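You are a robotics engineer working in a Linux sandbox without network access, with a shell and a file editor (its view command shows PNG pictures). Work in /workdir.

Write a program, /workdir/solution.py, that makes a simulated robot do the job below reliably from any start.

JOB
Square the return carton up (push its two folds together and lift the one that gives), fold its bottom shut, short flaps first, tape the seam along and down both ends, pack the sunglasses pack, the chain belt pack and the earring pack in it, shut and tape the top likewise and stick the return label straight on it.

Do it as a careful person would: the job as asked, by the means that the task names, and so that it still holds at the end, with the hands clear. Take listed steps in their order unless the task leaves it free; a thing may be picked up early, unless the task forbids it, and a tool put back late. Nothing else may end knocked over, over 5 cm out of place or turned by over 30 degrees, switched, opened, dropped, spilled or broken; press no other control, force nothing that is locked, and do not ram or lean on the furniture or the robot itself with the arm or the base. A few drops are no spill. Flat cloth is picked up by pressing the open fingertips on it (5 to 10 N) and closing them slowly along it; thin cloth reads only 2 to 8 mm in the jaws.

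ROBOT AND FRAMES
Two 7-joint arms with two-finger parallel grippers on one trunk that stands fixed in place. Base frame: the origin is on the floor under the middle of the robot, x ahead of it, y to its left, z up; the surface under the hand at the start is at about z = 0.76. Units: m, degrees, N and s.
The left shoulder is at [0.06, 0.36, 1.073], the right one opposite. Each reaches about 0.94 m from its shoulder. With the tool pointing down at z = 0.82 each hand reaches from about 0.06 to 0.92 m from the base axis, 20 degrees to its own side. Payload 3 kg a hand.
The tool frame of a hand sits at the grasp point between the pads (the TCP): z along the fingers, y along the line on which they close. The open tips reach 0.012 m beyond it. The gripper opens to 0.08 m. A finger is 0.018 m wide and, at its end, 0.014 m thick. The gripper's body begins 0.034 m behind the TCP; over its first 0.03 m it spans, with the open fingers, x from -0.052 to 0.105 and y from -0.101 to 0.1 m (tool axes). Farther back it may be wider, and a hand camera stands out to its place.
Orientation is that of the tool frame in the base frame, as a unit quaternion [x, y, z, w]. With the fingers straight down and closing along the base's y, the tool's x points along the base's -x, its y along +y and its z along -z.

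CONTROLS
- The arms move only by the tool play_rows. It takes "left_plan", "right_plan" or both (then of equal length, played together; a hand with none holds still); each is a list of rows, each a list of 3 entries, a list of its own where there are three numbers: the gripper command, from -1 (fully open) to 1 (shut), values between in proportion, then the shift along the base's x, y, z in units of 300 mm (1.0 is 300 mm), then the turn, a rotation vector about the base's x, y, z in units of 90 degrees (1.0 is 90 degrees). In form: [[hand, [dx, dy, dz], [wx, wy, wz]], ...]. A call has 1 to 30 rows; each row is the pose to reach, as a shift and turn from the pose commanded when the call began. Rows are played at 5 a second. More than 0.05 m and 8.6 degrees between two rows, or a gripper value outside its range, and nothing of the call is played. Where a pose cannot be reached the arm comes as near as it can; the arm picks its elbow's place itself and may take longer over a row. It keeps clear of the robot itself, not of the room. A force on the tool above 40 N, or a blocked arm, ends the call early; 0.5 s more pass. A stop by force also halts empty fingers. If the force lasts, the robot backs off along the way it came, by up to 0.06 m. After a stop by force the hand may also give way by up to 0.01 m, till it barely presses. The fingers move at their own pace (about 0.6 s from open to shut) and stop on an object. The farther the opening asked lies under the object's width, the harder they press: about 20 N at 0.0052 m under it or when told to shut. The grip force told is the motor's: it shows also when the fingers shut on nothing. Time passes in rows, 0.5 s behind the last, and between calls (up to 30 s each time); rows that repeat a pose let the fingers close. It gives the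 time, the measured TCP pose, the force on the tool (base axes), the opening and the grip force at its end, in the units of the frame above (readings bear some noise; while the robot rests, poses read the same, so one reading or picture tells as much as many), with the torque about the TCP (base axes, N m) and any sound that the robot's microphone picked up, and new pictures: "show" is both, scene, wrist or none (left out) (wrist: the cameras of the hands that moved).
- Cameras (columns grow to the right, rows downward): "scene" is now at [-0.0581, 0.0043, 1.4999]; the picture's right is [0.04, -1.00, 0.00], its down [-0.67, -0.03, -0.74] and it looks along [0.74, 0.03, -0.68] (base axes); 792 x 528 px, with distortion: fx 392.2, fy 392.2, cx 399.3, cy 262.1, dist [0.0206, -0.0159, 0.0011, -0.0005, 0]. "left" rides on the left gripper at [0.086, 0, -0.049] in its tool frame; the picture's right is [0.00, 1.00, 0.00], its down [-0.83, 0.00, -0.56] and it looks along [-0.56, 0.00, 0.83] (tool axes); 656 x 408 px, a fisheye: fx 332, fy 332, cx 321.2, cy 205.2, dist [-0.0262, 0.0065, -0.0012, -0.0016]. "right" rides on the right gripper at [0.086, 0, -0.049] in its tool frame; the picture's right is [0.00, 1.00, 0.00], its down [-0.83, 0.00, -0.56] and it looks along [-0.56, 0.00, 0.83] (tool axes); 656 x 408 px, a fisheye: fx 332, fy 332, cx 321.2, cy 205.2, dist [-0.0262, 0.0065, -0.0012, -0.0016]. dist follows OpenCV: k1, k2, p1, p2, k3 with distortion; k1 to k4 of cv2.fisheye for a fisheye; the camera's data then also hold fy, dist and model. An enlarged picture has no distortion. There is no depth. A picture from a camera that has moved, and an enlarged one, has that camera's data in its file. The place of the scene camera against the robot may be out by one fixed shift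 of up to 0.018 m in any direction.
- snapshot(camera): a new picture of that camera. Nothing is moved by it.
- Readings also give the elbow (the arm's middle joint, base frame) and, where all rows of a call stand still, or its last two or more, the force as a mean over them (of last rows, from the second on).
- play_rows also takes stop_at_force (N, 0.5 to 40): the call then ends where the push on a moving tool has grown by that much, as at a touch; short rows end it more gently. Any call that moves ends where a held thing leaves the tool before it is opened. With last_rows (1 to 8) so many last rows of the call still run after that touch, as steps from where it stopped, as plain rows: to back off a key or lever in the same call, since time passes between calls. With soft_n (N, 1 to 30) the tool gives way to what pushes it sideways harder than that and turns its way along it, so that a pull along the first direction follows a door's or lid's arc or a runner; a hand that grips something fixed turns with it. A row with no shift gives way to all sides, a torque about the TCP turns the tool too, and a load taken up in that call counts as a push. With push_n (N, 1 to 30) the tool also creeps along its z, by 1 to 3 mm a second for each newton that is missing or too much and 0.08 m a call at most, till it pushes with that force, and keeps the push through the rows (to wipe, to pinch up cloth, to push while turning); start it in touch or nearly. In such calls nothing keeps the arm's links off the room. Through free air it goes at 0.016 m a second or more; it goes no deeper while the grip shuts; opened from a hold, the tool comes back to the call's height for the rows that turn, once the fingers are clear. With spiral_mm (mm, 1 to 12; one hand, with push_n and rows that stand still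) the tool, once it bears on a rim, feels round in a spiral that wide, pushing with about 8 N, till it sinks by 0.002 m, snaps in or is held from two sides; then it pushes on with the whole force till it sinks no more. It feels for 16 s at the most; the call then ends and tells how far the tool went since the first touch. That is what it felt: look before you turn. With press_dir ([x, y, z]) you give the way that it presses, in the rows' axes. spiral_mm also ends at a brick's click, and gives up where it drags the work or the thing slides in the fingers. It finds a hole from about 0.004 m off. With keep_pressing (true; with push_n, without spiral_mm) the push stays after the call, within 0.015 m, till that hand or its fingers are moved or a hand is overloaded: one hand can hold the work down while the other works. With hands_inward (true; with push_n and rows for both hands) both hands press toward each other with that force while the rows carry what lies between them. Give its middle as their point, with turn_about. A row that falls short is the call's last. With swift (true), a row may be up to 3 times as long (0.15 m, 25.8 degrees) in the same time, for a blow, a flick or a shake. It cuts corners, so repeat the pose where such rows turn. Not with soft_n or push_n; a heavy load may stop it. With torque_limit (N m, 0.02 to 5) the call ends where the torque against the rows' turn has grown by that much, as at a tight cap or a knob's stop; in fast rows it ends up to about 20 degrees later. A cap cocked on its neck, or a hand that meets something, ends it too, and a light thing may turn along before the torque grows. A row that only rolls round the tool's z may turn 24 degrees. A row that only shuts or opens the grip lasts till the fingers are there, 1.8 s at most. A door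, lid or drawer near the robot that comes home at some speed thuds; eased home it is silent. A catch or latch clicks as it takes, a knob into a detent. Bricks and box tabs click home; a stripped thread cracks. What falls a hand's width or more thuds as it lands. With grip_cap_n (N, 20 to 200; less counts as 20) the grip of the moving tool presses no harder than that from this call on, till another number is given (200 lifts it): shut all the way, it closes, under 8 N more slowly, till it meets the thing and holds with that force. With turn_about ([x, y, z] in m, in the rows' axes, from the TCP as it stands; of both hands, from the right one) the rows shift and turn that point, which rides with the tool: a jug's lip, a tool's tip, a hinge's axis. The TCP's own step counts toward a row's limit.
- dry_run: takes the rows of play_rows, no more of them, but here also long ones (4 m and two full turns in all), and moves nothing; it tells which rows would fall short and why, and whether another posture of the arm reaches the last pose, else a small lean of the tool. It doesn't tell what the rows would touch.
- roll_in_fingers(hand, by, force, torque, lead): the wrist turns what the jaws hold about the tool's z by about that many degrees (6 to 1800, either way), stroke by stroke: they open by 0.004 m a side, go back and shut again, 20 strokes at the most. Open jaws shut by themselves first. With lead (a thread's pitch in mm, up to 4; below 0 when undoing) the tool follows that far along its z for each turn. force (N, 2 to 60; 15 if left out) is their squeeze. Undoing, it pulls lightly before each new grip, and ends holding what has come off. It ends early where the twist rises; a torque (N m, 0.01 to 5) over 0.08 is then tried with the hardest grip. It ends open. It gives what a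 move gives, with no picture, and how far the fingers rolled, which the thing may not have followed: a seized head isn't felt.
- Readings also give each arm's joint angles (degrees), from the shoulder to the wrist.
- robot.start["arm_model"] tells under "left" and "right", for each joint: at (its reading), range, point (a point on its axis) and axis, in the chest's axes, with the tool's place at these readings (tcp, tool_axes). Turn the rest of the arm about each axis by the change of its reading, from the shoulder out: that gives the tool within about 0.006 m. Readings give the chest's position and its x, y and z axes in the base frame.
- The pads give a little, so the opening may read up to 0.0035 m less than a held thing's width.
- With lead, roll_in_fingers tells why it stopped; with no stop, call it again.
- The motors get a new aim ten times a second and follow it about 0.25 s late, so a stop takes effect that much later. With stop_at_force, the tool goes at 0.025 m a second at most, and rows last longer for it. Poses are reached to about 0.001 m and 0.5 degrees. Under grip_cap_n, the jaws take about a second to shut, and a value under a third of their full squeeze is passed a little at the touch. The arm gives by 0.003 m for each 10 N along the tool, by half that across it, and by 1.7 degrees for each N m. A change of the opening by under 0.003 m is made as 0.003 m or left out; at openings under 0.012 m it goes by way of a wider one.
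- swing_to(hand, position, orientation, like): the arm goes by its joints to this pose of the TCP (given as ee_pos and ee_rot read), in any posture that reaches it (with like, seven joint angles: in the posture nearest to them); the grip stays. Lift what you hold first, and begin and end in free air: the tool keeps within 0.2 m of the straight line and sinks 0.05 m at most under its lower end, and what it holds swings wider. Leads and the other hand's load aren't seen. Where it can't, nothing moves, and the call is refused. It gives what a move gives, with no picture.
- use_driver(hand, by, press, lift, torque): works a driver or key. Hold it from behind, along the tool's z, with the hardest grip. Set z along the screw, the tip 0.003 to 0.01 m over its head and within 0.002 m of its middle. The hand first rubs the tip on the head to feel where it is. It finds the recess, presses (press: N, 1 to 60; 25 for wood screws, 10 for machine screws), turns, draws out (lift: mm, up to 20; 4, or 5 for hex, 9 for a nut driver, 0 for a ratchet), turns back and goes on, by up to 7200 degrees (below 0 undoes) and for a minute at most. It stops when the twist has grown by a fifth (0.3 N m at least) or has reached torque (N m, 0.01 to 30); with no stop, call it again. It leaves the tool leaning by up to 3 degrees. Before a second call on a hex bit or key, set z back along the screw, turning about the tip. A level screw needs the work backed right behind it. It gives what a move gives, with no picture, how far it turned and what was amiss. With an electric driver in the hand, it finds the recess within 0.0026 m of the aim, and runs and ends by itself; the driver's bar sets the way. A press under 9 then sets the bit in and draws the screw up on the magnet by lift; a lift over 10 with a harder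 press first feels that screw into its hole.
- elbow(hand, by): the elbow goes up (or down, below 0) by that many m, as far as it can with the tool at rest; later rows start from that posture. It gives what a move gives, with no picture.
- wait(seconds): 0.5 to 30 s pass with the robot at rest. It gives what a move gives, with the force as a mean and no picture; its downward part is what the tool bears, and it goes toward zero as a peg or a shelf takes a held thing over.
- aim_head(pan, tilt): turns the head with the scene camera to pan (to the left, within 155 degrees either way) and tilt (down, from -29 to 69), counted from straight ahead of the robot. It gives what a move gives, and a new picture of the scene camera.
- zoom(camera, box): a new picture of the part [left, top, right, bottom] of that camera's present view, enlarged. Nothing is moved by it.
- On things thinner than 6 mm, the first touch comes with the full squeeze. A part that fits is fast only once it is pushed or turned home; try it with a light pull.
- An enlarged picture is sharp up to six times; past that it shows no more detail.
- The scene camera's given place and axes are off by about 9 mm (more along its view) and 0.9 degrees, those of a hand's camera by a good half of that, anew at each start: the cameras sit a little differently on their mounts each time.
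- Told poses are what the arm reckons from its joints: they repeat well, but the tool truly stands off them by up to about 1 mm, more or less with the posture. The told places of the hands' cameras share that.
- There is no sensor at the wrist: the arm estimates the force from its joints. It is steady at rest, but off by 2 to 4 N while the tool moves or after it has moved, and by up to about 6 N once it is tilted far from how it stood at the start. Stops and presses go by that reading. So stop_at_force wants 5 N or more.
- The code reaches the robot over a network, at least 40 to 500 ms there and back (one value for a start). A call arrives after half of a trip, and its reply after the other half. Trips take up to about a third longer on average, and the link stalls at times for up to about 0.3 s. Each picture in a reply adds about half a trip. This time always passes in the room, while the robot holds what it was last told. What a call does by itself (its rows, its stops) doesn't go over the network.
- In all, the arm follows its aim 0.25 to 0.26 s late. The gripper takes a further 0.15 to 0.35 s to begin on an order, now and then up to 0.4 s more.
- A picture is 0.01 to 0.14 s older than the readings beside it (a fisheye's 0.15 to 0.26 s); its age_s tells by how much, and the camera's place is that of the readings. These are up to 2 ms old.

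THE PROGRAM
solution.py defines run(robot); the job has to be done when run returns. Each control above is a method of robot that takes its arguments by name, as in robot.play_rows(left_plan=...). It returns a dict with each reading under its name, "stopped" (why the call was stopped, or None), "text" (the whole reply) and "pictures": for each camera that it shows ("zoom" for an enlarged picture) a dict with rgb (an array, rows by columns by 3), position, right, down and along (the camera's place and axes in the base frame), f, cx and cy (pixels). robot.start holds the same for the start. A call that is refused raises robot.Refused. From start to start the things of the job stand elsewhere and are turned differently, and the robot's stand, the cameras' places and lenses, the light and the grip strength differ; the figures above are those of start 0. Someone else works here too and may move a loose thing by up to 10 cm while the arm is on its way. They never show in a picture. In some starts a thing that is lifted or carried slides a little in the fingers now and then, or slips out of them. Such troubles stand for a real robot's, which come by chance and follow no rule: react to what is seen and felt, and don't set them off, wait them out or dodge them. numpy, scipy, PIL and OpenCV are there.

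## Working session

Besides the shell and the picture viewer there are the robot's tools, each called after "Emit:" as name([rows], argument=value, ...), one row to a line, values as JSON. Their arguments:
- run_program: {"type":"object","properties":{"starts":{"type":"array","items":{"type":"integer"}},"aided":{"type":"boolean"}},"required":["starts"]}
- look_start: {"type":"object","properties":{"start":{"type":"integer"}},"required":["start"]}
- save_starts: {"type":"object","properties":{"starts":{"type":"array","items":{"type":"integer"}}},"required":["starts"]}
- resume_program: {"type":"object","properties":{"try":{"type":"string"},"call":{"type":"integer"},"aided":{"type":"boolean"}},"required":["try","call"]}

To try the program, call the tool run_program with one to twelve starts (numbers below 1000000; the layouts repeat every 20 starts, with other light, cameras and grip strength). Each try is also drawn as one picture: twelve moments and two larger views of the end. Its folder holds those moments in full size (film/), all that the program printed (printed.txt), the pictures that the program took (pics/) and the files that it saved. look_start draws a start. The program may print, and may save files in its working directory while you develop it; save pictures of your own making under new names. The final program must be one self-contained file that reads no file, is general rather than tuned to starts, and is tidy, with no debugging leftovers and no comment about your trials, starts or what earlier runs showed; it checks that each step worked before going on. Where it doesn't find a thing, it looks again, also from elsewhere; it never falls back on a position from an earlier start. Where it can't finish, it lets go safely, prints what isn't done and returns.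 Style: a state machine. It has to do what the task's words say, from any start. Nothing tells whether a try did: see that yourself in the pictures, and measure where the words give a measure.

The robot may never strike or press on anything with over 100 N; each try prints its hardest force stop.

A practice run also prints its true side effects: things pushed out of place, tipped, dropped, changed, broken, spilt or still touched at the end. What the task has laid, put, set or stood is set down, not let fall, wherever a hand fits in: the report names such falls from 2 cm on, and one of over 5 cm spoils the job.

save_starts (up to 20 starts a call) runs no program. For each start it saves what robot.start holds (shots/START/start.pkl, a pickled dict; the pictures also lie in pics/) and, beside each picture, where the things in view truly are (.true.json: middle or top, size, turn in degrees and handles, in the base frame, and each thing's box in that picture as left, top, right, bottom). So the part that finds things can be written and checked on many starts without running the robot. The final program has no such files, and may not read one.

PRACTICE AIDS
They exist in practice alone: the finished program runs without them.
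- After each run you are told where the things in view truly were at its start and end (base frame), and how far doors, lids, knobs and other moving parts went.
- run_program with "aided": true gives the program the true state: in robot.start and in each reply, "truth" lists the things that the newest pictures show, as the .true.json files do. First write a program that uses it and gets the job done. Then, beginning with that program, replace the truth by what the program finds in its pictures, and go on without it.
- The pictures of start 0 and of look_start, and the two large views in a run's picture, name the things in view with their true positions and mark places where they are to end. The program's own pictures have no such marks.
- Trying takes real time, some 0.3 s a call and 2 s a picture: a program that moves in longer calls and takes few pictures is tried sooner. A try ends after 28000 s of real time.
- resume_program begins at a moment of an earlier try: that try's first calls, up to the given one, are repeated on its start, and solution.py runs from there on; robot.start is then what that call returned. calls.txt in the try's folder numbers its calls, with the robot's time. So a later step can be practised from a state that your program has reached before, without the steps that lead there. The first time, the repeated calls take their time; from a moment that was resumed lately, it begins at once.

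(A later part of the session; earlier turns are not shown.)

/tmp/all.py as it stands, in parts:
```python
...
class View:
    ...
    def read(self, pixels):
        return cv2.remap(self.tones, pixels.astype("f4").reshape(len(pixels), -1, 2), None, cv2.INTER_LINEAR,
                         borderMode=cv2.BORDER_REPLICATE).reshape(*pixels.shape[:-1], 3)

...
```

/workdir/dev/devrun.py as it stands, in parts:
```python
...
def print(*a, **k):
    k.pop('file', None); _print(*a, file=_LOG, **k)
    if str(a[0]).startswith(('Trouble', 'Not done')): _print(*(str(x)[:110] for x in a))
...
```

```bash
cd /workdir && cat src/a_geom.py src/e_view.py
```

```text
import collections
import contextlib
import copy
import functools
import itertools
import math

import cv2
import numpy as np
from scipy.spatial.transform import Rotation as Rot

X, Y, Z = np.eye(3)
SIDES = ("left", "right")
TABLE = 0.76
PATIENCE = 10


def sin(degrees):
    return math.sin(math.radians(degrees))


def cos(degrees):
    return math.cos(math.radians(degrees))


def unit(v):
    return np.asarray(v, float) / np.linalg.norm(v)


def heading(degrees):
    return np.array([cos(degrees), sin(degrees), 0.0])


def azimuth(v):
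    return math.degrees(math.atan2(v[1], v[0]))


def wrap(degrees, period=360.0):
    return (degrees + period / 2) % period - period / 2


def turn(axis, degrees):
    return Rot.from_rotvec(unit(axis) * math.radians(degrees)).as_matrix()


def axes(z, x):
    """The rotation whose z axis is z and whose x axis lies as near to x as it can."""
    z = unit(z)
    x = unit(np.asarray(x, float) - z * np.dot(x, z))
    return np.stack([x, np.cross(z, x), z], 1)


class Trouble(Exception):
    """A step did not work out."""


class Pose:
    """A place and an orientation; for a hand also the opening of its jaws (None: as they are)."""

    def __init__(self, p, R=None, jaws=None):
        self.p = np.array(p, float)
        self.R = np.eye(3) if R is None else np.array(R, float)
        self.jaws = jaws

    def __mul__(self, other):
        if isinstance(other, Pose):
            return Pose(self.p + self.R @ other.p, self.R @ other.R, other.jaws)
        return self.p + np.asarray(other, float) @ self.R.T

    def inv(self):
        return Pose(-self.R.T @ self.p, self.R.T)

    def shifted(self, d):
        return Pose(self.p + np.asarray(d, float), self.R, self.jaws)

    def back(self, length):
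        return self.shifted(-length * self.R[:, 2])

    def turned(self, axis, degrees, about=None):
        T = turn(axis, degrees)
        centre = self.p if about is None else np.asarray(about, float)
        return Pose(centre + T @ (self.p - centre), T @ self.R, self.jaws)

    def reversed(self):
        return self.turned(self.R[:, 2], 180)

    def opened(self, jaws):
        return Pose(self.p, self.R, jaws)

    def gap(self, other):
        return (float(np.linalg.norm(other.p - self.p)),
                math.degrees(Rot.from_matrix(other.R @ self.R.T).magnitude()))

    def near(self, other, length, angle):
        return bool(np.all(np.array(self.gap(other)) < (length, angle)))

    def toward(self, other, s):
        w = Rot.from_matrix(other.R @ self.R.T).as_rotvec()
        jaws = other.jaws if None in (self.jaws, other.jaws) else self.jaws + s * (other.jaws - self.jaws)
        return Pose(self.p + s * (other.p - self.p), Rot.from_rotvec(s * w).as_matrix() @ self.R, jaws)

    @property
    def yaw(self):
        return azimuth(self.R[:, 0])


def placed(x, y, yaw, z=TABLE):
    return Pose([x, y, z], turn(Z, yaw))


def grounded(pose):
    return placed(*pose.p[:2], pose.yaw)


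def matrix(pose):
    return np.vstack([np.c_[pose.R, pose.p], [0, 0, 0, 1]])


def block(low, high, pose=Pose(0 * Z)):
    """The matrix that takes the cube from -1 to 1 onto a block with these corners in the pose's frame."""
    low, high = np.minimum(low, high), np.maximum(low, high)
    return matrix(pose) @ matrix(Pose((low + high) / 2, np.diag((high - low) / 2)))


def tip(point, z, x, jaws=None):
    """The tool pose that has the ends of the fingers at the point."""
    return Pose(point, axes(z, x), jaws).back(0.012)


def refine(poses, step, spin):
    """The same way, with poses put in between so that none is too far from the one before."""
    way = [poses[0]]
    for goal in poses[1:]:
        start = way[-1]
        length, angle = start.gap(goal)
        n = max(1, math.ceil(max(length / step, angle / spin) - 1e-6))
        way += [start.toward(goal, (k + 1) / n) for k in range(n)]
    return way


def distance(points, obstacles):
    """From points to the nearest obstacle: a pose under its middle, and its half length, half width and height."""
    found = []
    for pose, size in obstacles:
        local = pose.inv() * points
        outside = np.concatenate([np.abs(local[..., :2]), local[..., 2:]], -1) - size
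        found.append(np.linalg.norm(np.maximum(outside, 0), axis=-1) + np.minimum(outside.max(-1), 0))
    return np.min(found, 0)


class View:
    """One picture, its camera, and the parts of the robot that stand in its way."""

    TONES = np.array([[0.33, 2, 1], [0.33, -2, 1], [0.33, 0, -2]], "f4")

    def __init__(self, picture, camera, arms, error):
        self.camera, self.picture, self.error, self.table = camera, picture, error, None
        self.mount = np.eye(3) if camera == "scene" else arms.pose(camera).R
        self.tones = np.log(cv2.GaussianBlur(picture["rgb"].astype("f4"), (0, 0), 0.7) + 15) @ self.TONES
        self.ridges, self.blocks, self.balls = {}, [], []
        for h in SIDES:
            hand, half, chain = arms.pose(h), arms.opening(h) / 2, arms.chains[h]
            self.blocks += [block([-0.024, -0.106, -0.12], [0.024, 0.106, -0.031], hand),
                            *(block([-0.013, s * (half - 0.002), -0.04], [0.013, s * (half + 0.03), 0.014], hand) for s in (1, -1))]
            links = np.c_[chain.balls(arms.joints(h)[None])[0], chain.RADII + 0.006][1:11]
            self.balls += [*links, *(links[1:] + links[:-1]) / 2]
            if h != camera:
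                self.blocks.append(block([-0.056, -0.022, -0.092], [0.117, 0.022, -0.046], hand))

    @property
    def eye(self):
        return self.picture["position"] + self.mount @ self.error[:3]

    def project(self, points, change=0.0):
        """The pixels of points; with a change, as if the camera's error were so much larger."""
        picture, error = self.picture, self.error + change
        sides = np.array([picture["right"], picture["down"], picture["along"]]).T
        c = (points - (picture["position"] + self.mount @ error[:3])) @ (Rot.from_rotvec(self.mount @ error[3:]).as_matrix() @ sides)
        if self.camera == "scene":
            scale = 1 / np.maximum(c[..., 2], 0.01)
        else:
            radius = np.hypot(c[..., 0], c[..., 1]) + 1e-9
            angle = np.minimum(np.arctan2(radius, c[..., 2]), 1.5)
            scale = angle * np.polyval([*picture["dist"][::-1], 1], angle * angle) / radius
        return picture["f"] * c[..., :2] * scale[..., None] + [picture["cx"], picture["cy"]]

    def scale(self, points):
        """Pixels to the metre at these points."""
        return self.picture["f"] / np.linalg.norm(points - self.eye, axis=-1)

    def across(self, points, tangents):
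        along = self.project(points + 0.001 * tangents) - self.project(points)
        return along[:, ::-1] * [1, -1] / (np.linalg.norm(along, axis=1, keepdims=True) + 1e-9)

    def shows(self, points, blocks):
        """Which points lie in the picture, hidden neither by the robot nor by one of the blocks."""
        pixels, size, eye = self.project(points), np.array(self.tones.shape[1::-1]), self.eye
        good = ((pixels > 4) & (pixels < size - 5)).all(1)
        if self.camera != "scene":
            good &= np.linalg.norm(pixels - size / 2, axis=1) < 0.97 * self.picture["f"]
        rays, balls = points[good] - eye, np.array(self.balls) - [*eye, 0]
        share = np.clip(rays @ balls[:, :3].T / (rays * rays).sum(1, keepdims=True), 0, 1)
        hidden = (np.linalg.norm(share[..., None] * rays[:, None] - balls[:, :3], axis=2) < balls[:, 3]).any(1)
        inverse = np.linalg.inv([*self.blocks, *blocks])
        start, steps = (inverse @ [*eye, 1])[:, None, :3], rays @ inverse[:, :3, :3].transpose(0, 2, 1) + 1e-9
        half = np.maximum(1 - 0.0004 * np.linalg.norm(inverse[:, None, :3, :3], axis=3), 0.1) / np.abs(steps)
        enter, leave = (-start / steps - half).max(2), (-start / steps + half).min(2)
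        good[good] = ~hidden & ~((enter < leave) & (enter < 0.999) & (enter > 0)).any(0)
        return good

    def read(self, pixels):
        return cv2.remap(self.tones, pixels.astype("f4").reshape(len(pixels), -1, 2), None, cv2.INTER_LINEAR,
                         borderMode=cv2.BORDER_REPLICATE).reshape(*pixels.shape[:-1], 3)

    def colours(self, points):
        """The tones at these points, true also in the dark."""
        u, v = np.clip(self.project(points) + 0.5, 0, np.array(self.tones.shape[1::-1]) - 1).astype(int).T
        return np.log(self.picture["rgb"][v, u] + np.float32(2)) @ self.TONES

    def seek(self, pixels, normals, slack):
        """How far across each edge point the likeliest edge of the picture lies, and how sure that is (0 to 1)."""
        reach = min(40, math.ceil(2.5 * slack.max()) + 2)
        offsets = np.arange(-reach, reach + 1.0)
        lines = pixels[:, None] + offsets[:, None] * normals[:, None]
        profile = np.mean([self.read(lines + k * normals[:, None, ::-1] * [1, -1]) for k in (-3, -1.5, 0, 1.5, 3)], 0)
        slope = np.linalg.norm(profile[:, 2:] - profile[:, :-2], axis=2)
        before, here, after = slope[:, :-2], slope[:, 1:-1], slope[:, 2:]
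        places = offsets[2:-2] + np.clip(0.5 * (before - after) / np.minimum(before - 2 * here + after, -1e-6), -0.5, 0.5)
        worth = (here >= np.maximum(before, after)) * here ** 2 / (here ** 2 + 0.13 ** 2) * np.exp(-0.5 * (places / slack[:, None]) ** 2)
        best = np.arange(len(pixels)), worth.argmax(1)
        return places[best], worth[best]

    def ridge(self, slack):
        """For each of eight directions, a map of how strong the edges across it are within so many pixels."""
        size = 2 * round(slack) + 1
        if not self.ridges:
            smooth = cv2.GaussianBlur(self.tones, (0, 0), 1.0)
            gx, gy = (cv2.Sobel(smooth, -1, *d) / 4 for d in ((1, 0), (0, 1)))
            xx, xy, yy = (cv2.blur((a * b).sum(2), (3, 3)) for a, b in ((gx, gx), (gx, gy), (gy, gy)))
            power = np.maximum([(xx - yy) * cos(a) + 2 * xy * sin(a) - 0.4 * (xx + yy) for a in range(0, 360, 45)], 0)
            self.ridges[1] = (255 * power / (power + 0.006)).astype("u1")
        if size not in self.ridges:
            self.ridges[size] = np.array([cv2.blur(cv2.dilate(r, np.ones((size, size))), (size, size)) for r in self.ridges[1]])
        return self.ridges[size]

    def edginess(self, points, tangents, pixels, slack):
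        """How much the picture shows edges that run like these, at the given pixels."""
        ridges, normals = self.ridge(slack * np.median(self.scale(points))), self.across(points, tangents)
        u, v = np.moveaxis(np.clip(pixels + 0.5, 0, np.array(ridges.shape[:0:-1]) - 1).astype(int), -1, 0)
        return ridges[np.round(np.arctan2(normals[:, 1], normals[:, 0]) * 8 / math.pi).astype(int) % 8, v, u] / 255

    def likeness(self, pixels, paints):
        """How well the pixels fit paints."""
        tones, glares, spreads = np.array([PAINTS[paint] for paint in paints]).transpose(1, 0, 2)
        miss, glares = (self.read(pixels) - self.table - tones) / spreads, glares / spreads
        miss -= glares * np.clip((miss * glares).sum(-1) / ((glares * glares).sum(-1) + 1e-9), 0, 1)[..., None]
        return np.exp(-(miss * miss).sum(-1) ** 1.5 / 8)


class Shape:
    """A thing made of blocks and discs. Its values are x, y and yaw in its base, and then those that its parts depend on."""

    def __init__(self, parts, values, spreads, base, attitude=Pose(0 * Z)):
        self.parts, self.base, self.attitude = parts, base, attitude
        self.values, self.spreads = np.array(values, float), np.array(spreads, float)
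        self.guess = self.values.copy()
        edges, spots = [], []
        for k, (frame, paint, disc) in enumerate(parts(*self.values[3:])):
            half = np.linalg.norm(frame[:3, :3], axis=0)
            if disc:
                edges += [(k, *heading(a) + Z, *heading(a + 90)) for a in np.linspace(0, 360, round(half[0] * 700) + 1)[1:]]
                spots += [(k, paint, *way) for a in range(0, 360, 30) for way in (0.85 * heading(a) + Z, heading(a)) if paint]
                continue
            for axis, a, b in itertools.product(range(3), (-1, 1), (-1, 1)):
                count = round(2.2 * math.sqrt(half[axis] / 0.005)) * (half[axis] > 0.004)
                edges += [(k, *np.roll([s, a, b], axis), *np.roll(X, axis)) for s in np.linspace(-1, 1, count + 2)[1:-1]]
                if paint and np.delete(half, axis).min() > 0.004:
                    spots += [(k, paint, *np.roll([a, 0.7 * b, s], axis)) for s in (-0.7, 0, 0.7)]
        self.edges, self.paints = np.array(edges), np.array([s[1] for s in spots])
        self.spots = np.array([[s[0], *s[2:]] for s in spots]).reshape(-1, 4)

    @property
    def pose(self):
        return self.base * placed(*self.values[:3], 0) * self.attitude

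    def frames(self, change=0.0):
        values = self.values + change
        return matrix(self.base * placed(*values[:3], 0) * self.attitude) @ [part[0] for part in self.parts(*values[3:])]

    def blocks(self):
        discs = [part[2] for part in self.parts(*self.values[3:])]
        return [frame * ([0.75, 0.75, 1, 1] if disc else 1) for frame, disc in zip(self.frames(), discs)]

    def points(self, marks, change=0.0):
        frames = self.frames(change)[marks[:, 0].astype(int)]
        return (frames[:, :3, :3] @ marks[:, 1:4, None])[..., 0] + frames[:, :3, 3]

    def outline(self):
        """Points on the edges, and the directions of the edges there."""
        points = self.points(self.edges)
        along = self.points(np.c_[self.edges[:, 0], self.edges[:, 1:4] + self.edges[:, 4:]]) - points
        return points, along / np.linalg.norm(along, axis=1, keepdims=True)

    def moved(self, values):
        other = copy.copy(self)
        other.values, other.guess = (np.r_[values, self.values[len(values):]] for _ in range(2))
        return other

    def worth(self, views, blocks, slack, shifts=np.zeros((1, 2))):
        """How well edges and paints fit (each 0 to 1) when the shape is moved by each of the shifts."""
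        total, count = np.zeros((2, len(shifts))), np.full((2, 1), 20.0)
        (points, tangents), spots, solid = self.outline(), self.points(self.spots), [*blocks, *self.blocks()]
        shifts = (shifts @ self.base.R.T[:2])[:, None]
        for view in views:
            for kind, marks in enumerate((points, spots)):
                seen = np.flatnonzero(view.shows(marks, solid))
                seen = seen[::1 + len(seen) * len(shifts) // 60000]
                if len(seen):
                    pixels = view.project(marks[seen] + shifts)
                    found = view.likeness(pixels, self.paints[seen]) if kind else view.edginess(points[seen], tangents[seen], pixels, slack)
                    total[kind] += found.sum(1)
                    count[kind] += len(seen)
        return total / count

    def sought(self, views, blocks, middles, turns, step):
        """The shape at its few likeliest places in the squares round the middles, turned by one of the turns."""
        shifts = np.array(list(itertools.product(np.arange(-TILE / 2, TILE / 2, step), repeat=2)))
        trials = [self.moved([*middle, self.values[2] + a]) for middle in middles for a in turns]
        places = np.concatenate([trial.values[:3] + shifts @ np.eye(2, 3) for trial in trials])
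        worth = np.concatenate([trial.worth(views, blocks, 0.7 * step, shifts).prod(0) for trial in trials])
        best, everywhere = [], np.arange(len(worth))
        for area in [everywhere] * (2 + len(middles) // 3) + np.split(everywhere, len(middles)):
            best.append(self.moved(places[area[worth[area].argmax()]]))
            worth[(np.abs(places - best[-1].values[:3]) < (0.012, 0.012, 14)).all(1)] = -1
        return best


def fit(shapes, views, blocks, slacks, calibrate=False):
    """Moves shapes, and with calibrate the cameras too, till their edges lie on those in the pictures.
    Gives how sure the edges are on the whole."""
    cameras = {view.camera: view.error for view in views if calibrate}
    unknowns = [*((s.values, s.guess, s.spreads) for s in shapes), *((e, 0 * e, MOUNTS[c]) for c, e in cameras.items())]
    ends = np.cumsum([0] + [len(u[0]) for u in unknowns])
    spreads = np.concatenate([u[2] for u in unknowns])
    for slack in slacks:
        normal, pull = np.eye(ends[-1]), np.concatenate([(guess - values) / spread for values, guess, spread in unknowns])
        solid, sureness = [*blocks, *(b for shape in shapes for b in shape.blocks())], []
        for k, shape in enumerate(shapes):
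            points, tangents = shape.outline()
            nudged = np.array([shape.points(shape.edges, 0.01 * change) for change in np.diag(shape.spreads)])
            for view in views:
                good = view.shows(points, solid)
                if good.sum() < 4:
                    continue
                pixels, normals, scale = view.project(points[good]), view.across(points[good], tangents[good]), view.scale(points[good])
                offsets, worth = view.seek(pixels, normals, np.hypot(0.7, slack * scale))
                J = np.zeros((ends[-1], good.sum()))
                J[ends[k]:ends[k + 1]] = 100 * ((view.project(nudged[:, good]) - pixels) * normals).sum(2)
                if calibrate:
                    first = ends[len(shapes) + list(cameras).index(view.camera)]
                    J[first:first + 6] = [100 * ((view.project(points[good], 0.01 * change) - pixels) * normals).sum(1)
                                          for change in np.diag(MOUNTS[view.camera])]
                weights = worth / (1 + (0.0015 * scale) ** 2 + (0.5 * slack * scale) ** 2)
                normal += (J * weights) @ J.T
                pull += J @ (weights * offsets)
                sureness += list(worth)
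        step = spreads * np.linalg.solve(normal, pull)
        for (values, _, _), first, last in zip(unknowns, ends, ends[1:]):
            values += step[first:last]
    return sum(sureness) / (len(sureness) + 20)


def best(candidates, views, blocks):
    """Fits each candidate; gives how well the best one fits by its edges and paints (0 to 1), and that one."""
    def fitted(shape, slacks):
        shape = shape.moved(shape.values)
        edges = fit([shape], views, blocks, slacks)
        return math.sqrt(edges * shape.worth(views, blocks, 0.001)[1, 0]), shape

    found = max((fitted(shape, (0.006, 0.004, 0.002, 0.001)) for shape in candidates), key=lambda f: f[0])
    return max(found, fitted(found[1], (0.004, 0.003, 0.002, 0.0015, 0.001)), key=lambda f: f[0])
```

```bash
cd /workdir && cat src/f_shapes.py src/g_eyes.py; cat src/*.py > /tmp/all.py; python3 -m pyflakes /tmp/all.py 2>&1 | head; awk '{ if (length($0)>130) n++; if (length($0)>m) m=length($0) } END {print n, m}' /tmp/all.py; python3 - <<'E'
import ast,re,collections
s=open('/tmp/all.py').read(); t=ast.parse(s)
words=collections.Counter(re.findall(r'[A-Za-z_]\w*',s))
for n in ast.walk(t):
    if isinstance(n,(ast.FunctionDef,ast.ClassDef)) and words[n.name]<2: print('unused',n.name)
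    if isinstance(n,ast.Name) and isinstance(n.ctx,ast.Store) and words[n.id]<2: print('unused name',n.id,n.lineno)
    if isinstance(n,ast.Attribute) and isinstance(n.ctx,ast.Store) and words[n.attr]<2: print('unused attr',n.attr,n.lineno)
    if isinstance(n,ast.FunctionDef):
        used={m.id for m in ast.walk(n) if isinstance(m,ast.Name) and isinstance(m.ctx,ast.Load)}
        for a in n.args.args:
            if a.arg not in used and a.arg not in('self','cls'): print('unused arg',n.name,a.arg)
        for m in ast.walk(n):
            if isinstance(m,ast.Name) and isinstance(m.ctx,ast.Store) and m.id not in used and m.id!='_': print('unused local',n.name,m.id)
E
```

```text
# Paints: brightness, redness and yellowness against the table's; how glare may change each, and how widely each varies.
PAINTS = {"card": ((-0.15, 0.16, 0.37), (0, 0, 0), (0.7, 0.1, 0.18)),
          "paper": ((0.3, -0.25, -0.4), (0, 0, 0), (0.35, 0.13, 0.25)),
          "feeder": ((-0.7, -0.2, -0.45), (0, 0, 0), (0.5, 0.13, 0.2)),
          "handle": ((-0.5, -0.58, -1.0), (0, 0, 0), (0.5, 0.3, 0.45)),
          "tape": ((0.05, 0.33, 0.9), (0, 0, 0), (0.4, 0.18, 0.4)),
          "sunglasses": ((-1.0, -0.08, -0.2), (0.55, -0.03, -0.05), (0.45, 0.11, 0.18)),
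          "chain belt": ((-0.45, 0.95, 0.95), (0.6, -0.35, -0.4), (0.5, 0.22, 0.35)),
          "earring": ((-0.1, 0.32, -0.15), (0.6, -0.55, -0.42), (0.45, 0.13, 0.14))}
# In the carton's shade the packs are told by these bounds on the same three measures, taken against the card's.
PACKED = {"sunglasses": ((-9, -9, -9), (0.25, 9, -0.2)), "chain belt": ((-0.2, 0.15, -0.25), (9, 9, 9)),
          "earring": ((0.25, -9, -9), (9, 9, -0.25))}
# How well a shape has to fit: where it was expected, as the best of a thorough search, and elsewhere at one look.
FAIR, GOOD, SURE = 0.25, 0.33, 0.41
TILE = 0.23
MOUNTS = {"scene": np.array([0.015] * 3 + [0.016] * 3), **dict.fromkeys(SIDES, np.array([0.005] * 3 + [0.009] * 3))}


def flat_parts():
    parts = []
    for start, end, low, high, short in ((-0.19, -0.03, 0.0052, 0.0108, 1), (-0.03, 0.19, 0.011, 0.011, 0),
                                         (-0.19, 0.03, 0.00175, 0.00175, 0), (0.03, 0.19, 0.0022, 0.0078, 1)):
        sheet = Pose([(start + end) / 2, 0, (low + high) / 2], turn(Y, -math.degrees((high - low) / (end - start))))
        half, crease = (end - start) / 2, WALL / 2 - CARD * short
        parts.append((block([-half, -crease, -CARD / 2], [half, crease, CARD / 2], sheet), "card", False))
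        parts += [(block([SLOT - half, s * crease, -CARD / 2], [half - SLOT, s * (crease + FLAP), CARD / 2], sheet), "card", False)
                  for s in (1, -1)]
    return parts


def carton_parts(rim, skew, *angles):
    """Walls and upper flaps; skew shifts the long walls against each other, and the angles go by the order of OUTS."""
    parts, shear = [], matrix(Pose(0 * Z, np.eye(3) + np.outer(X, Y) * sin(skew)))
    for out, angle in zip(OUTS, angles):
        flap = Flap(out, rim)
        half, wall = flap.span / 2, Pose(flap.hinge, axes(Z, out))
        parts += [block([-CARD / 2, -half - CARD / 2, -rim + CARD * 2 * (not flap.long)], [CARD / 2, half + CARD / 2, 0], wall),
                  flap.leaf(angle)]
    return [(shear @ part, "card", False) for part in parts]


def pack_parts(name, size):
    return [(block(np.multiply(size, [-0.5, -0.5, 0]), np.multiply(size, [0.5, 0.5, 1])), name, False)]


def paper_parts():
    return [(block([-LABEL[0] / 2, -LABEL[1] / 2, -0.0002], [LABEL[0] / 2, LABEL[1] / 2, 0]), "paper", False)]


def label_parts():
    return [*paper_parts(), (block([-0.024, -0.0587, -FEEDER], [0.082, 0.0587, -0.0008]), "feeder", False)]


def gun_parts():
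    def disc(middle, radius, top):
        return block(middle - [radius, radius, 0.024], middle + [radius, radius, top])

    return [(block([-0.152, -0.0275, -0.012], [-0.024, -0.007, 0.0147]), "handle", False),
            (disc(ROLL, 0.0542, 0.0252), "tape", True), (disc(ROLL, 0.0364, 0.0256), None, True),
            (disc(ROLLER, 0.0114, 0.0273), None, True)]


class Eyes:
    """Finds the things by fitting their shapes into the pictures of all three cameras."""

    TABLETOP = np.array(list(itertools.product(np.linspace(0.45, 0.8, 20), np.linspace(-0.65, 0.4, 55), [TABLE])))
    TILES = np.array(list(itertools.product(0.42 + TILE * np.arange(3), -0.68 + TILE * np.arange(6))))

    def __init__(self, arms):
        self.arms, self.scene = arms, arms.robot.start["pictures"]["scene"]
        self.errors, self.tables = {camera: np.zeros(6) for camera in MOUNTS}, {}
        self.at, self.sizes = {}, dict(PACKS)
        self.rim, self.skew, self.angles = RIM["bottom"], 0.0, np.zeros(4)

    def glance(self, *hands):
        return [self.view(self.arms.call("snapshot", camera=h)["pictures"][h], h) for h in hands]

    def take(self, middle, half, hands=SIDES):
        """New pictures: that of the scene camera, enlarged to so far round the middle, and those of the hands."""
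        scene = self.scene
        *sideways, depth = np.array([scene["right"], scene["down"], scene["along"]]) @ (middle - scene["position"])
        corners = (sideways + np.outer([-half, half], [1, 0.75])) * scene["f"] / depth + [scene["cx"], scene["cy"]]
        box = np.clip(corners, 0, scene["rgb"].shape[1::-1]).astype(int).ravel().tolist()
        return [self.view(self.arms.call("zoom", camera="scene", box=box)["pictures"]["zoom"], "scene"), *self.glance(*hands)]

    def view(self, picture, camera):
        view = View(picture, camera, self.arms, self.errors[camera])
        bare = self.TABLETOP[view.shows(self.TABLETOP, self.blocks())]
        if len(bare) > 120 or camera not in self.tables:
            self.tables[camera] = np.median(view.read(view.project(bare)), 0)
        view.table = self.tables[camera]
        return view

    def shape(self, name, pose=None):
        """The shape of a thing as it was last known, or at a pose."""
        pose = pose or self.at[name]
        values, spreads = [*pose.p[:2], pose.yaw], [0.01, 0.01, 6]
        if name == "carton":
            parts, closing = functools.partial(carton_parts, self.rim), self.angles[2:].min()
            values += [self.skew, *self.angles]
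            spreads += [2, *(0.01 if closing > fixed else 5 for fixed in (20, 20, 80, 80))]
        elif name in PACKS:
            parts = functools.partial(pack_parts, name, self.sizes[name])
        else:
            parts = {"flat carton": flat_parts, "gun": gun_parts, "label": label_parts}[name]
        return Shape(parts, values, spreads, Pose(Z * pose.p[2]), Pose(0 * Z, turn(Z, -pose.yaw) @ pose.R))

    def blocks(self, *but):
        return [part for name in self.at if name not in but for part in self.shape(name).blocks()]

    def accept(self, name, shape):
        self.at[name] = shape.pose
        if name == "carton":
            self.skew, self.angles = shape.values[3], shape.values[4:]

    def nearby(self, name, views):
        """How well a thing fits at the best place near its last one, and its shape there."""
        shape, blocks = self.shape(name), self.blocks(name)
        turns = np.linspace(-13.5, 13.5, 7) if "carton" in name else range(-48, 49, 8)
        return best([shape, *shape.sought(views, blocks, [shape.values[:2]], turns, 0.005)], views, blocks)

    def locate(self, name, views, flaps=()):
        """Finds a thing near its last place, and these flaps of the carton at any angle. Gives how well it fits, or 0."""
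        merit, shape = self.nearby(name, views)
        if flaps:
            was = self.angles
            self.angles = np.array([self.flap(k, shape, views) if k in flaps else was[k] for k in range(4)], float)
            if self.angles[2:].min() > 20:
                self.angles[:2] = SHUT
            merit, shape = self.nearby(name, views)
        if merit < (FAIR if shape.pose.near(self.at[name], 0.02, 8) else SURE):
            return 0
        self.accept(name, shape)
        return merit

    def look(self, name, flaps=()):
        middle = self.at[name].p + Z * self.rim * 0.7 * (name == "carton")
        return self.locate(name, self.take(middle, 0.26 if "carton" in name else 0.21), flaps)

    def flap(self, k, carton, views):
        """The angle at which a flap fits best."""
        blocks = [*self.blocks("carton"), *carton.blocks()[::2], *(carton.blocks()[1::2][j] for j in range(4) if j // 2 != k // 2)]
        leaf = Shape(lambda angle: [(Flap(OUTS[k], self.rim).leaf(angle), "card", False)], [0] * 4, [1] * 4, carton.pose)
        return max(range(-75, 91, 3), key=lambda angle: leaf.moved([0, 0, 0, angle]).worth(views, blocks, 0.002)[0, 0]
                   + 0.06 * (abs(angle - self.angles[k]) < 12))

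    def anywhere(self, name, views, rest, turns, tiles=TILES):
        """How well a thing fits at the best place on the table, lying like rest but for one of the turns, and its shape there."""
        blocks = self.blocks(name)
        return best(self.shape(name, rest.shifted(Z * TABLE)).sought(views, blocks, tiles, turns, 0.008), views, blocks)

    def recover(self, name, views):
        """Searches the whole table for a thing that may have fallen on any of its sides. True if it is found."""
        found, turns = [], range(0, 180 if name in (*PACKS, "carton") else 360, 10)
        for size in itertools.permutations(PACKS[name]) if name in PACKS else [None]:
            if size and size[0] < size[1]:
                continue
            self.sizes[name] = size
            for rest in GUN_RESTS[::12] if name == "gun" else [Pose(self.at[name].p * Z - Z * TABLE)]:
                found.append((*self.anywhere(name, views, rest, turns), size))
        merit, shape, self.sizes[name] = max(found, key=lambda f: f[0])
        if name == "gun":
            merit, shape = max((self.anywhere(name, views, rest, turns, [shape.values[:2]]) for rest in GUN_RESTS), key=lambda f: f[0])
        if merit > GOOD:
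            self.accept(name, shape)
        return merit > GOOD

    def calibrate(self, views):
        """Fits the errors of the cameras' mounts together with the places of all things known."""
        shapes = {name: self.shape(name) for name in self.at}
        things = list(shapes.values())
        fit(things, [view for view in views if view.camera != "scene"], [], (0.008, 0.006, 0.004, 0.003, 0.002, 0.002), True)
        for scene in (view for view in views if view.camera == "scene"):
            scene.error += self.offset(scene, things)
            fit(things, views, [], (0.006, 0.004, 0.003, 0.002, 0.0015, 0.001, 0.001, 0.001), True)
        self.at.update({name: shape.pose for name, shape in shapes.items()})

    def offset(self, scene, things):
        """Roughly how the scene camera has to be shifted and rolled to show the things where they are."""
        points, tangents = map(np.concatenate, zip(*(thing.outline() for thing in things)))
        seen, found = scene.shows(points, self.blocks()), []
        along = unit(points.mean(0) - scene.eye)
        shifts = np.array(list(itertools.product(np.arange(-0.072, 0.073, 0.004), repeat=2))) @ axes(along, Y).T[:2]
        for depth, roll in itertools.product(np.linspace(-0.06, 0.06, 9), np.linspace(-0.042, 0.042, 7)):
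            change = np.r_[depth * along, roll * along]
            worth = scene.edginess(points[seen], tangents[seen], scene.project(points[seen] - shifts[:, None], change), 0.003).sum(1)
            found.append((worth.max(), change + np.r_[shifts[worth.argmax()], 0, 0, 0]))
        return max(found, key=lambda f: f[0])[1]

    def taped(self, spots, views):
        """For each spot of the carton's seam, whether its colour differs from that of the card beside it."""
        points = self.at["carton"] * (np.array(spots)[:, None, None] + np.multiply.outer([[0.014, 0.034], [-0.014, -0.034]], Y))
        contrasts = []
        for view in views:
            seen = view.shows(points.reshape(-1, 3), self.blocks()).reshape(-1, 2, 2).all(2)
            change = np.diff(view.read(view.project(points))[..., 1:], axis=2)[:, :, 0]
            contrasts.append(np.linalg.norm(change, axis=2) * seen)
        return np.max(contrasts, 0).min(1) > 0.14

    def inside(self, name, views):
        """At which end of the carton a pack's paint shows (1 left, 0 middle, -1 right); None if too little of it does."""
        grid = np.stack(np.meshgrid(np.arange(-0.1, 0.101, 0.004), np.arange(-0.072, 0.073, 0.004), 0.035), -1).squeeze()
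        carton, (low, high), masks = self.shape("carton"), PACKED[name], []
        points, spots = carton.pose * grid.reshape(-1, 3), carton.points(carton.spots)
        for view in views:
            card = np.median(view.colours(spots[view.shows(spots, carton.blocks())]), 0)
            tones = cv2.medianBlur((view.colours(points) - card).reshape(grid.shape), 5)
            masks.append(((tones > low) & (tones < high)).all(2) & view.shows(points, carton.blocks()).reshape(len(grid), -1))
        painted = max(masks, key=np.sum)
        if painted.sum() * 0.004 ** 2 > 0.3 * PACKS[name][0] * PACKS[name][1]:
            return int(np.clip(round(np.median(grid[painted, 0]) / 0.07), -1, 1))

    def paper(self, place, views):
        """The label's x, y and yaw in the frame of the place where it is expected; None if it doesn't lie flat near there."""
        shape, blocks = Shape(paper_parts, [0, 0, 0], [0.01, 0.01, 6], place), self.blocks("label", "carton")
        merit, shape = best([shape, *shape.sought(views, blocks, [(0, 0)], (-16, -8, 0, 8, 16), 0.005)], views, blocks)
        return shape.values if merit > GOOD else None
python3.13: No module named pyflakes
27 146
unused __mul__
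unused local make_room arms
```

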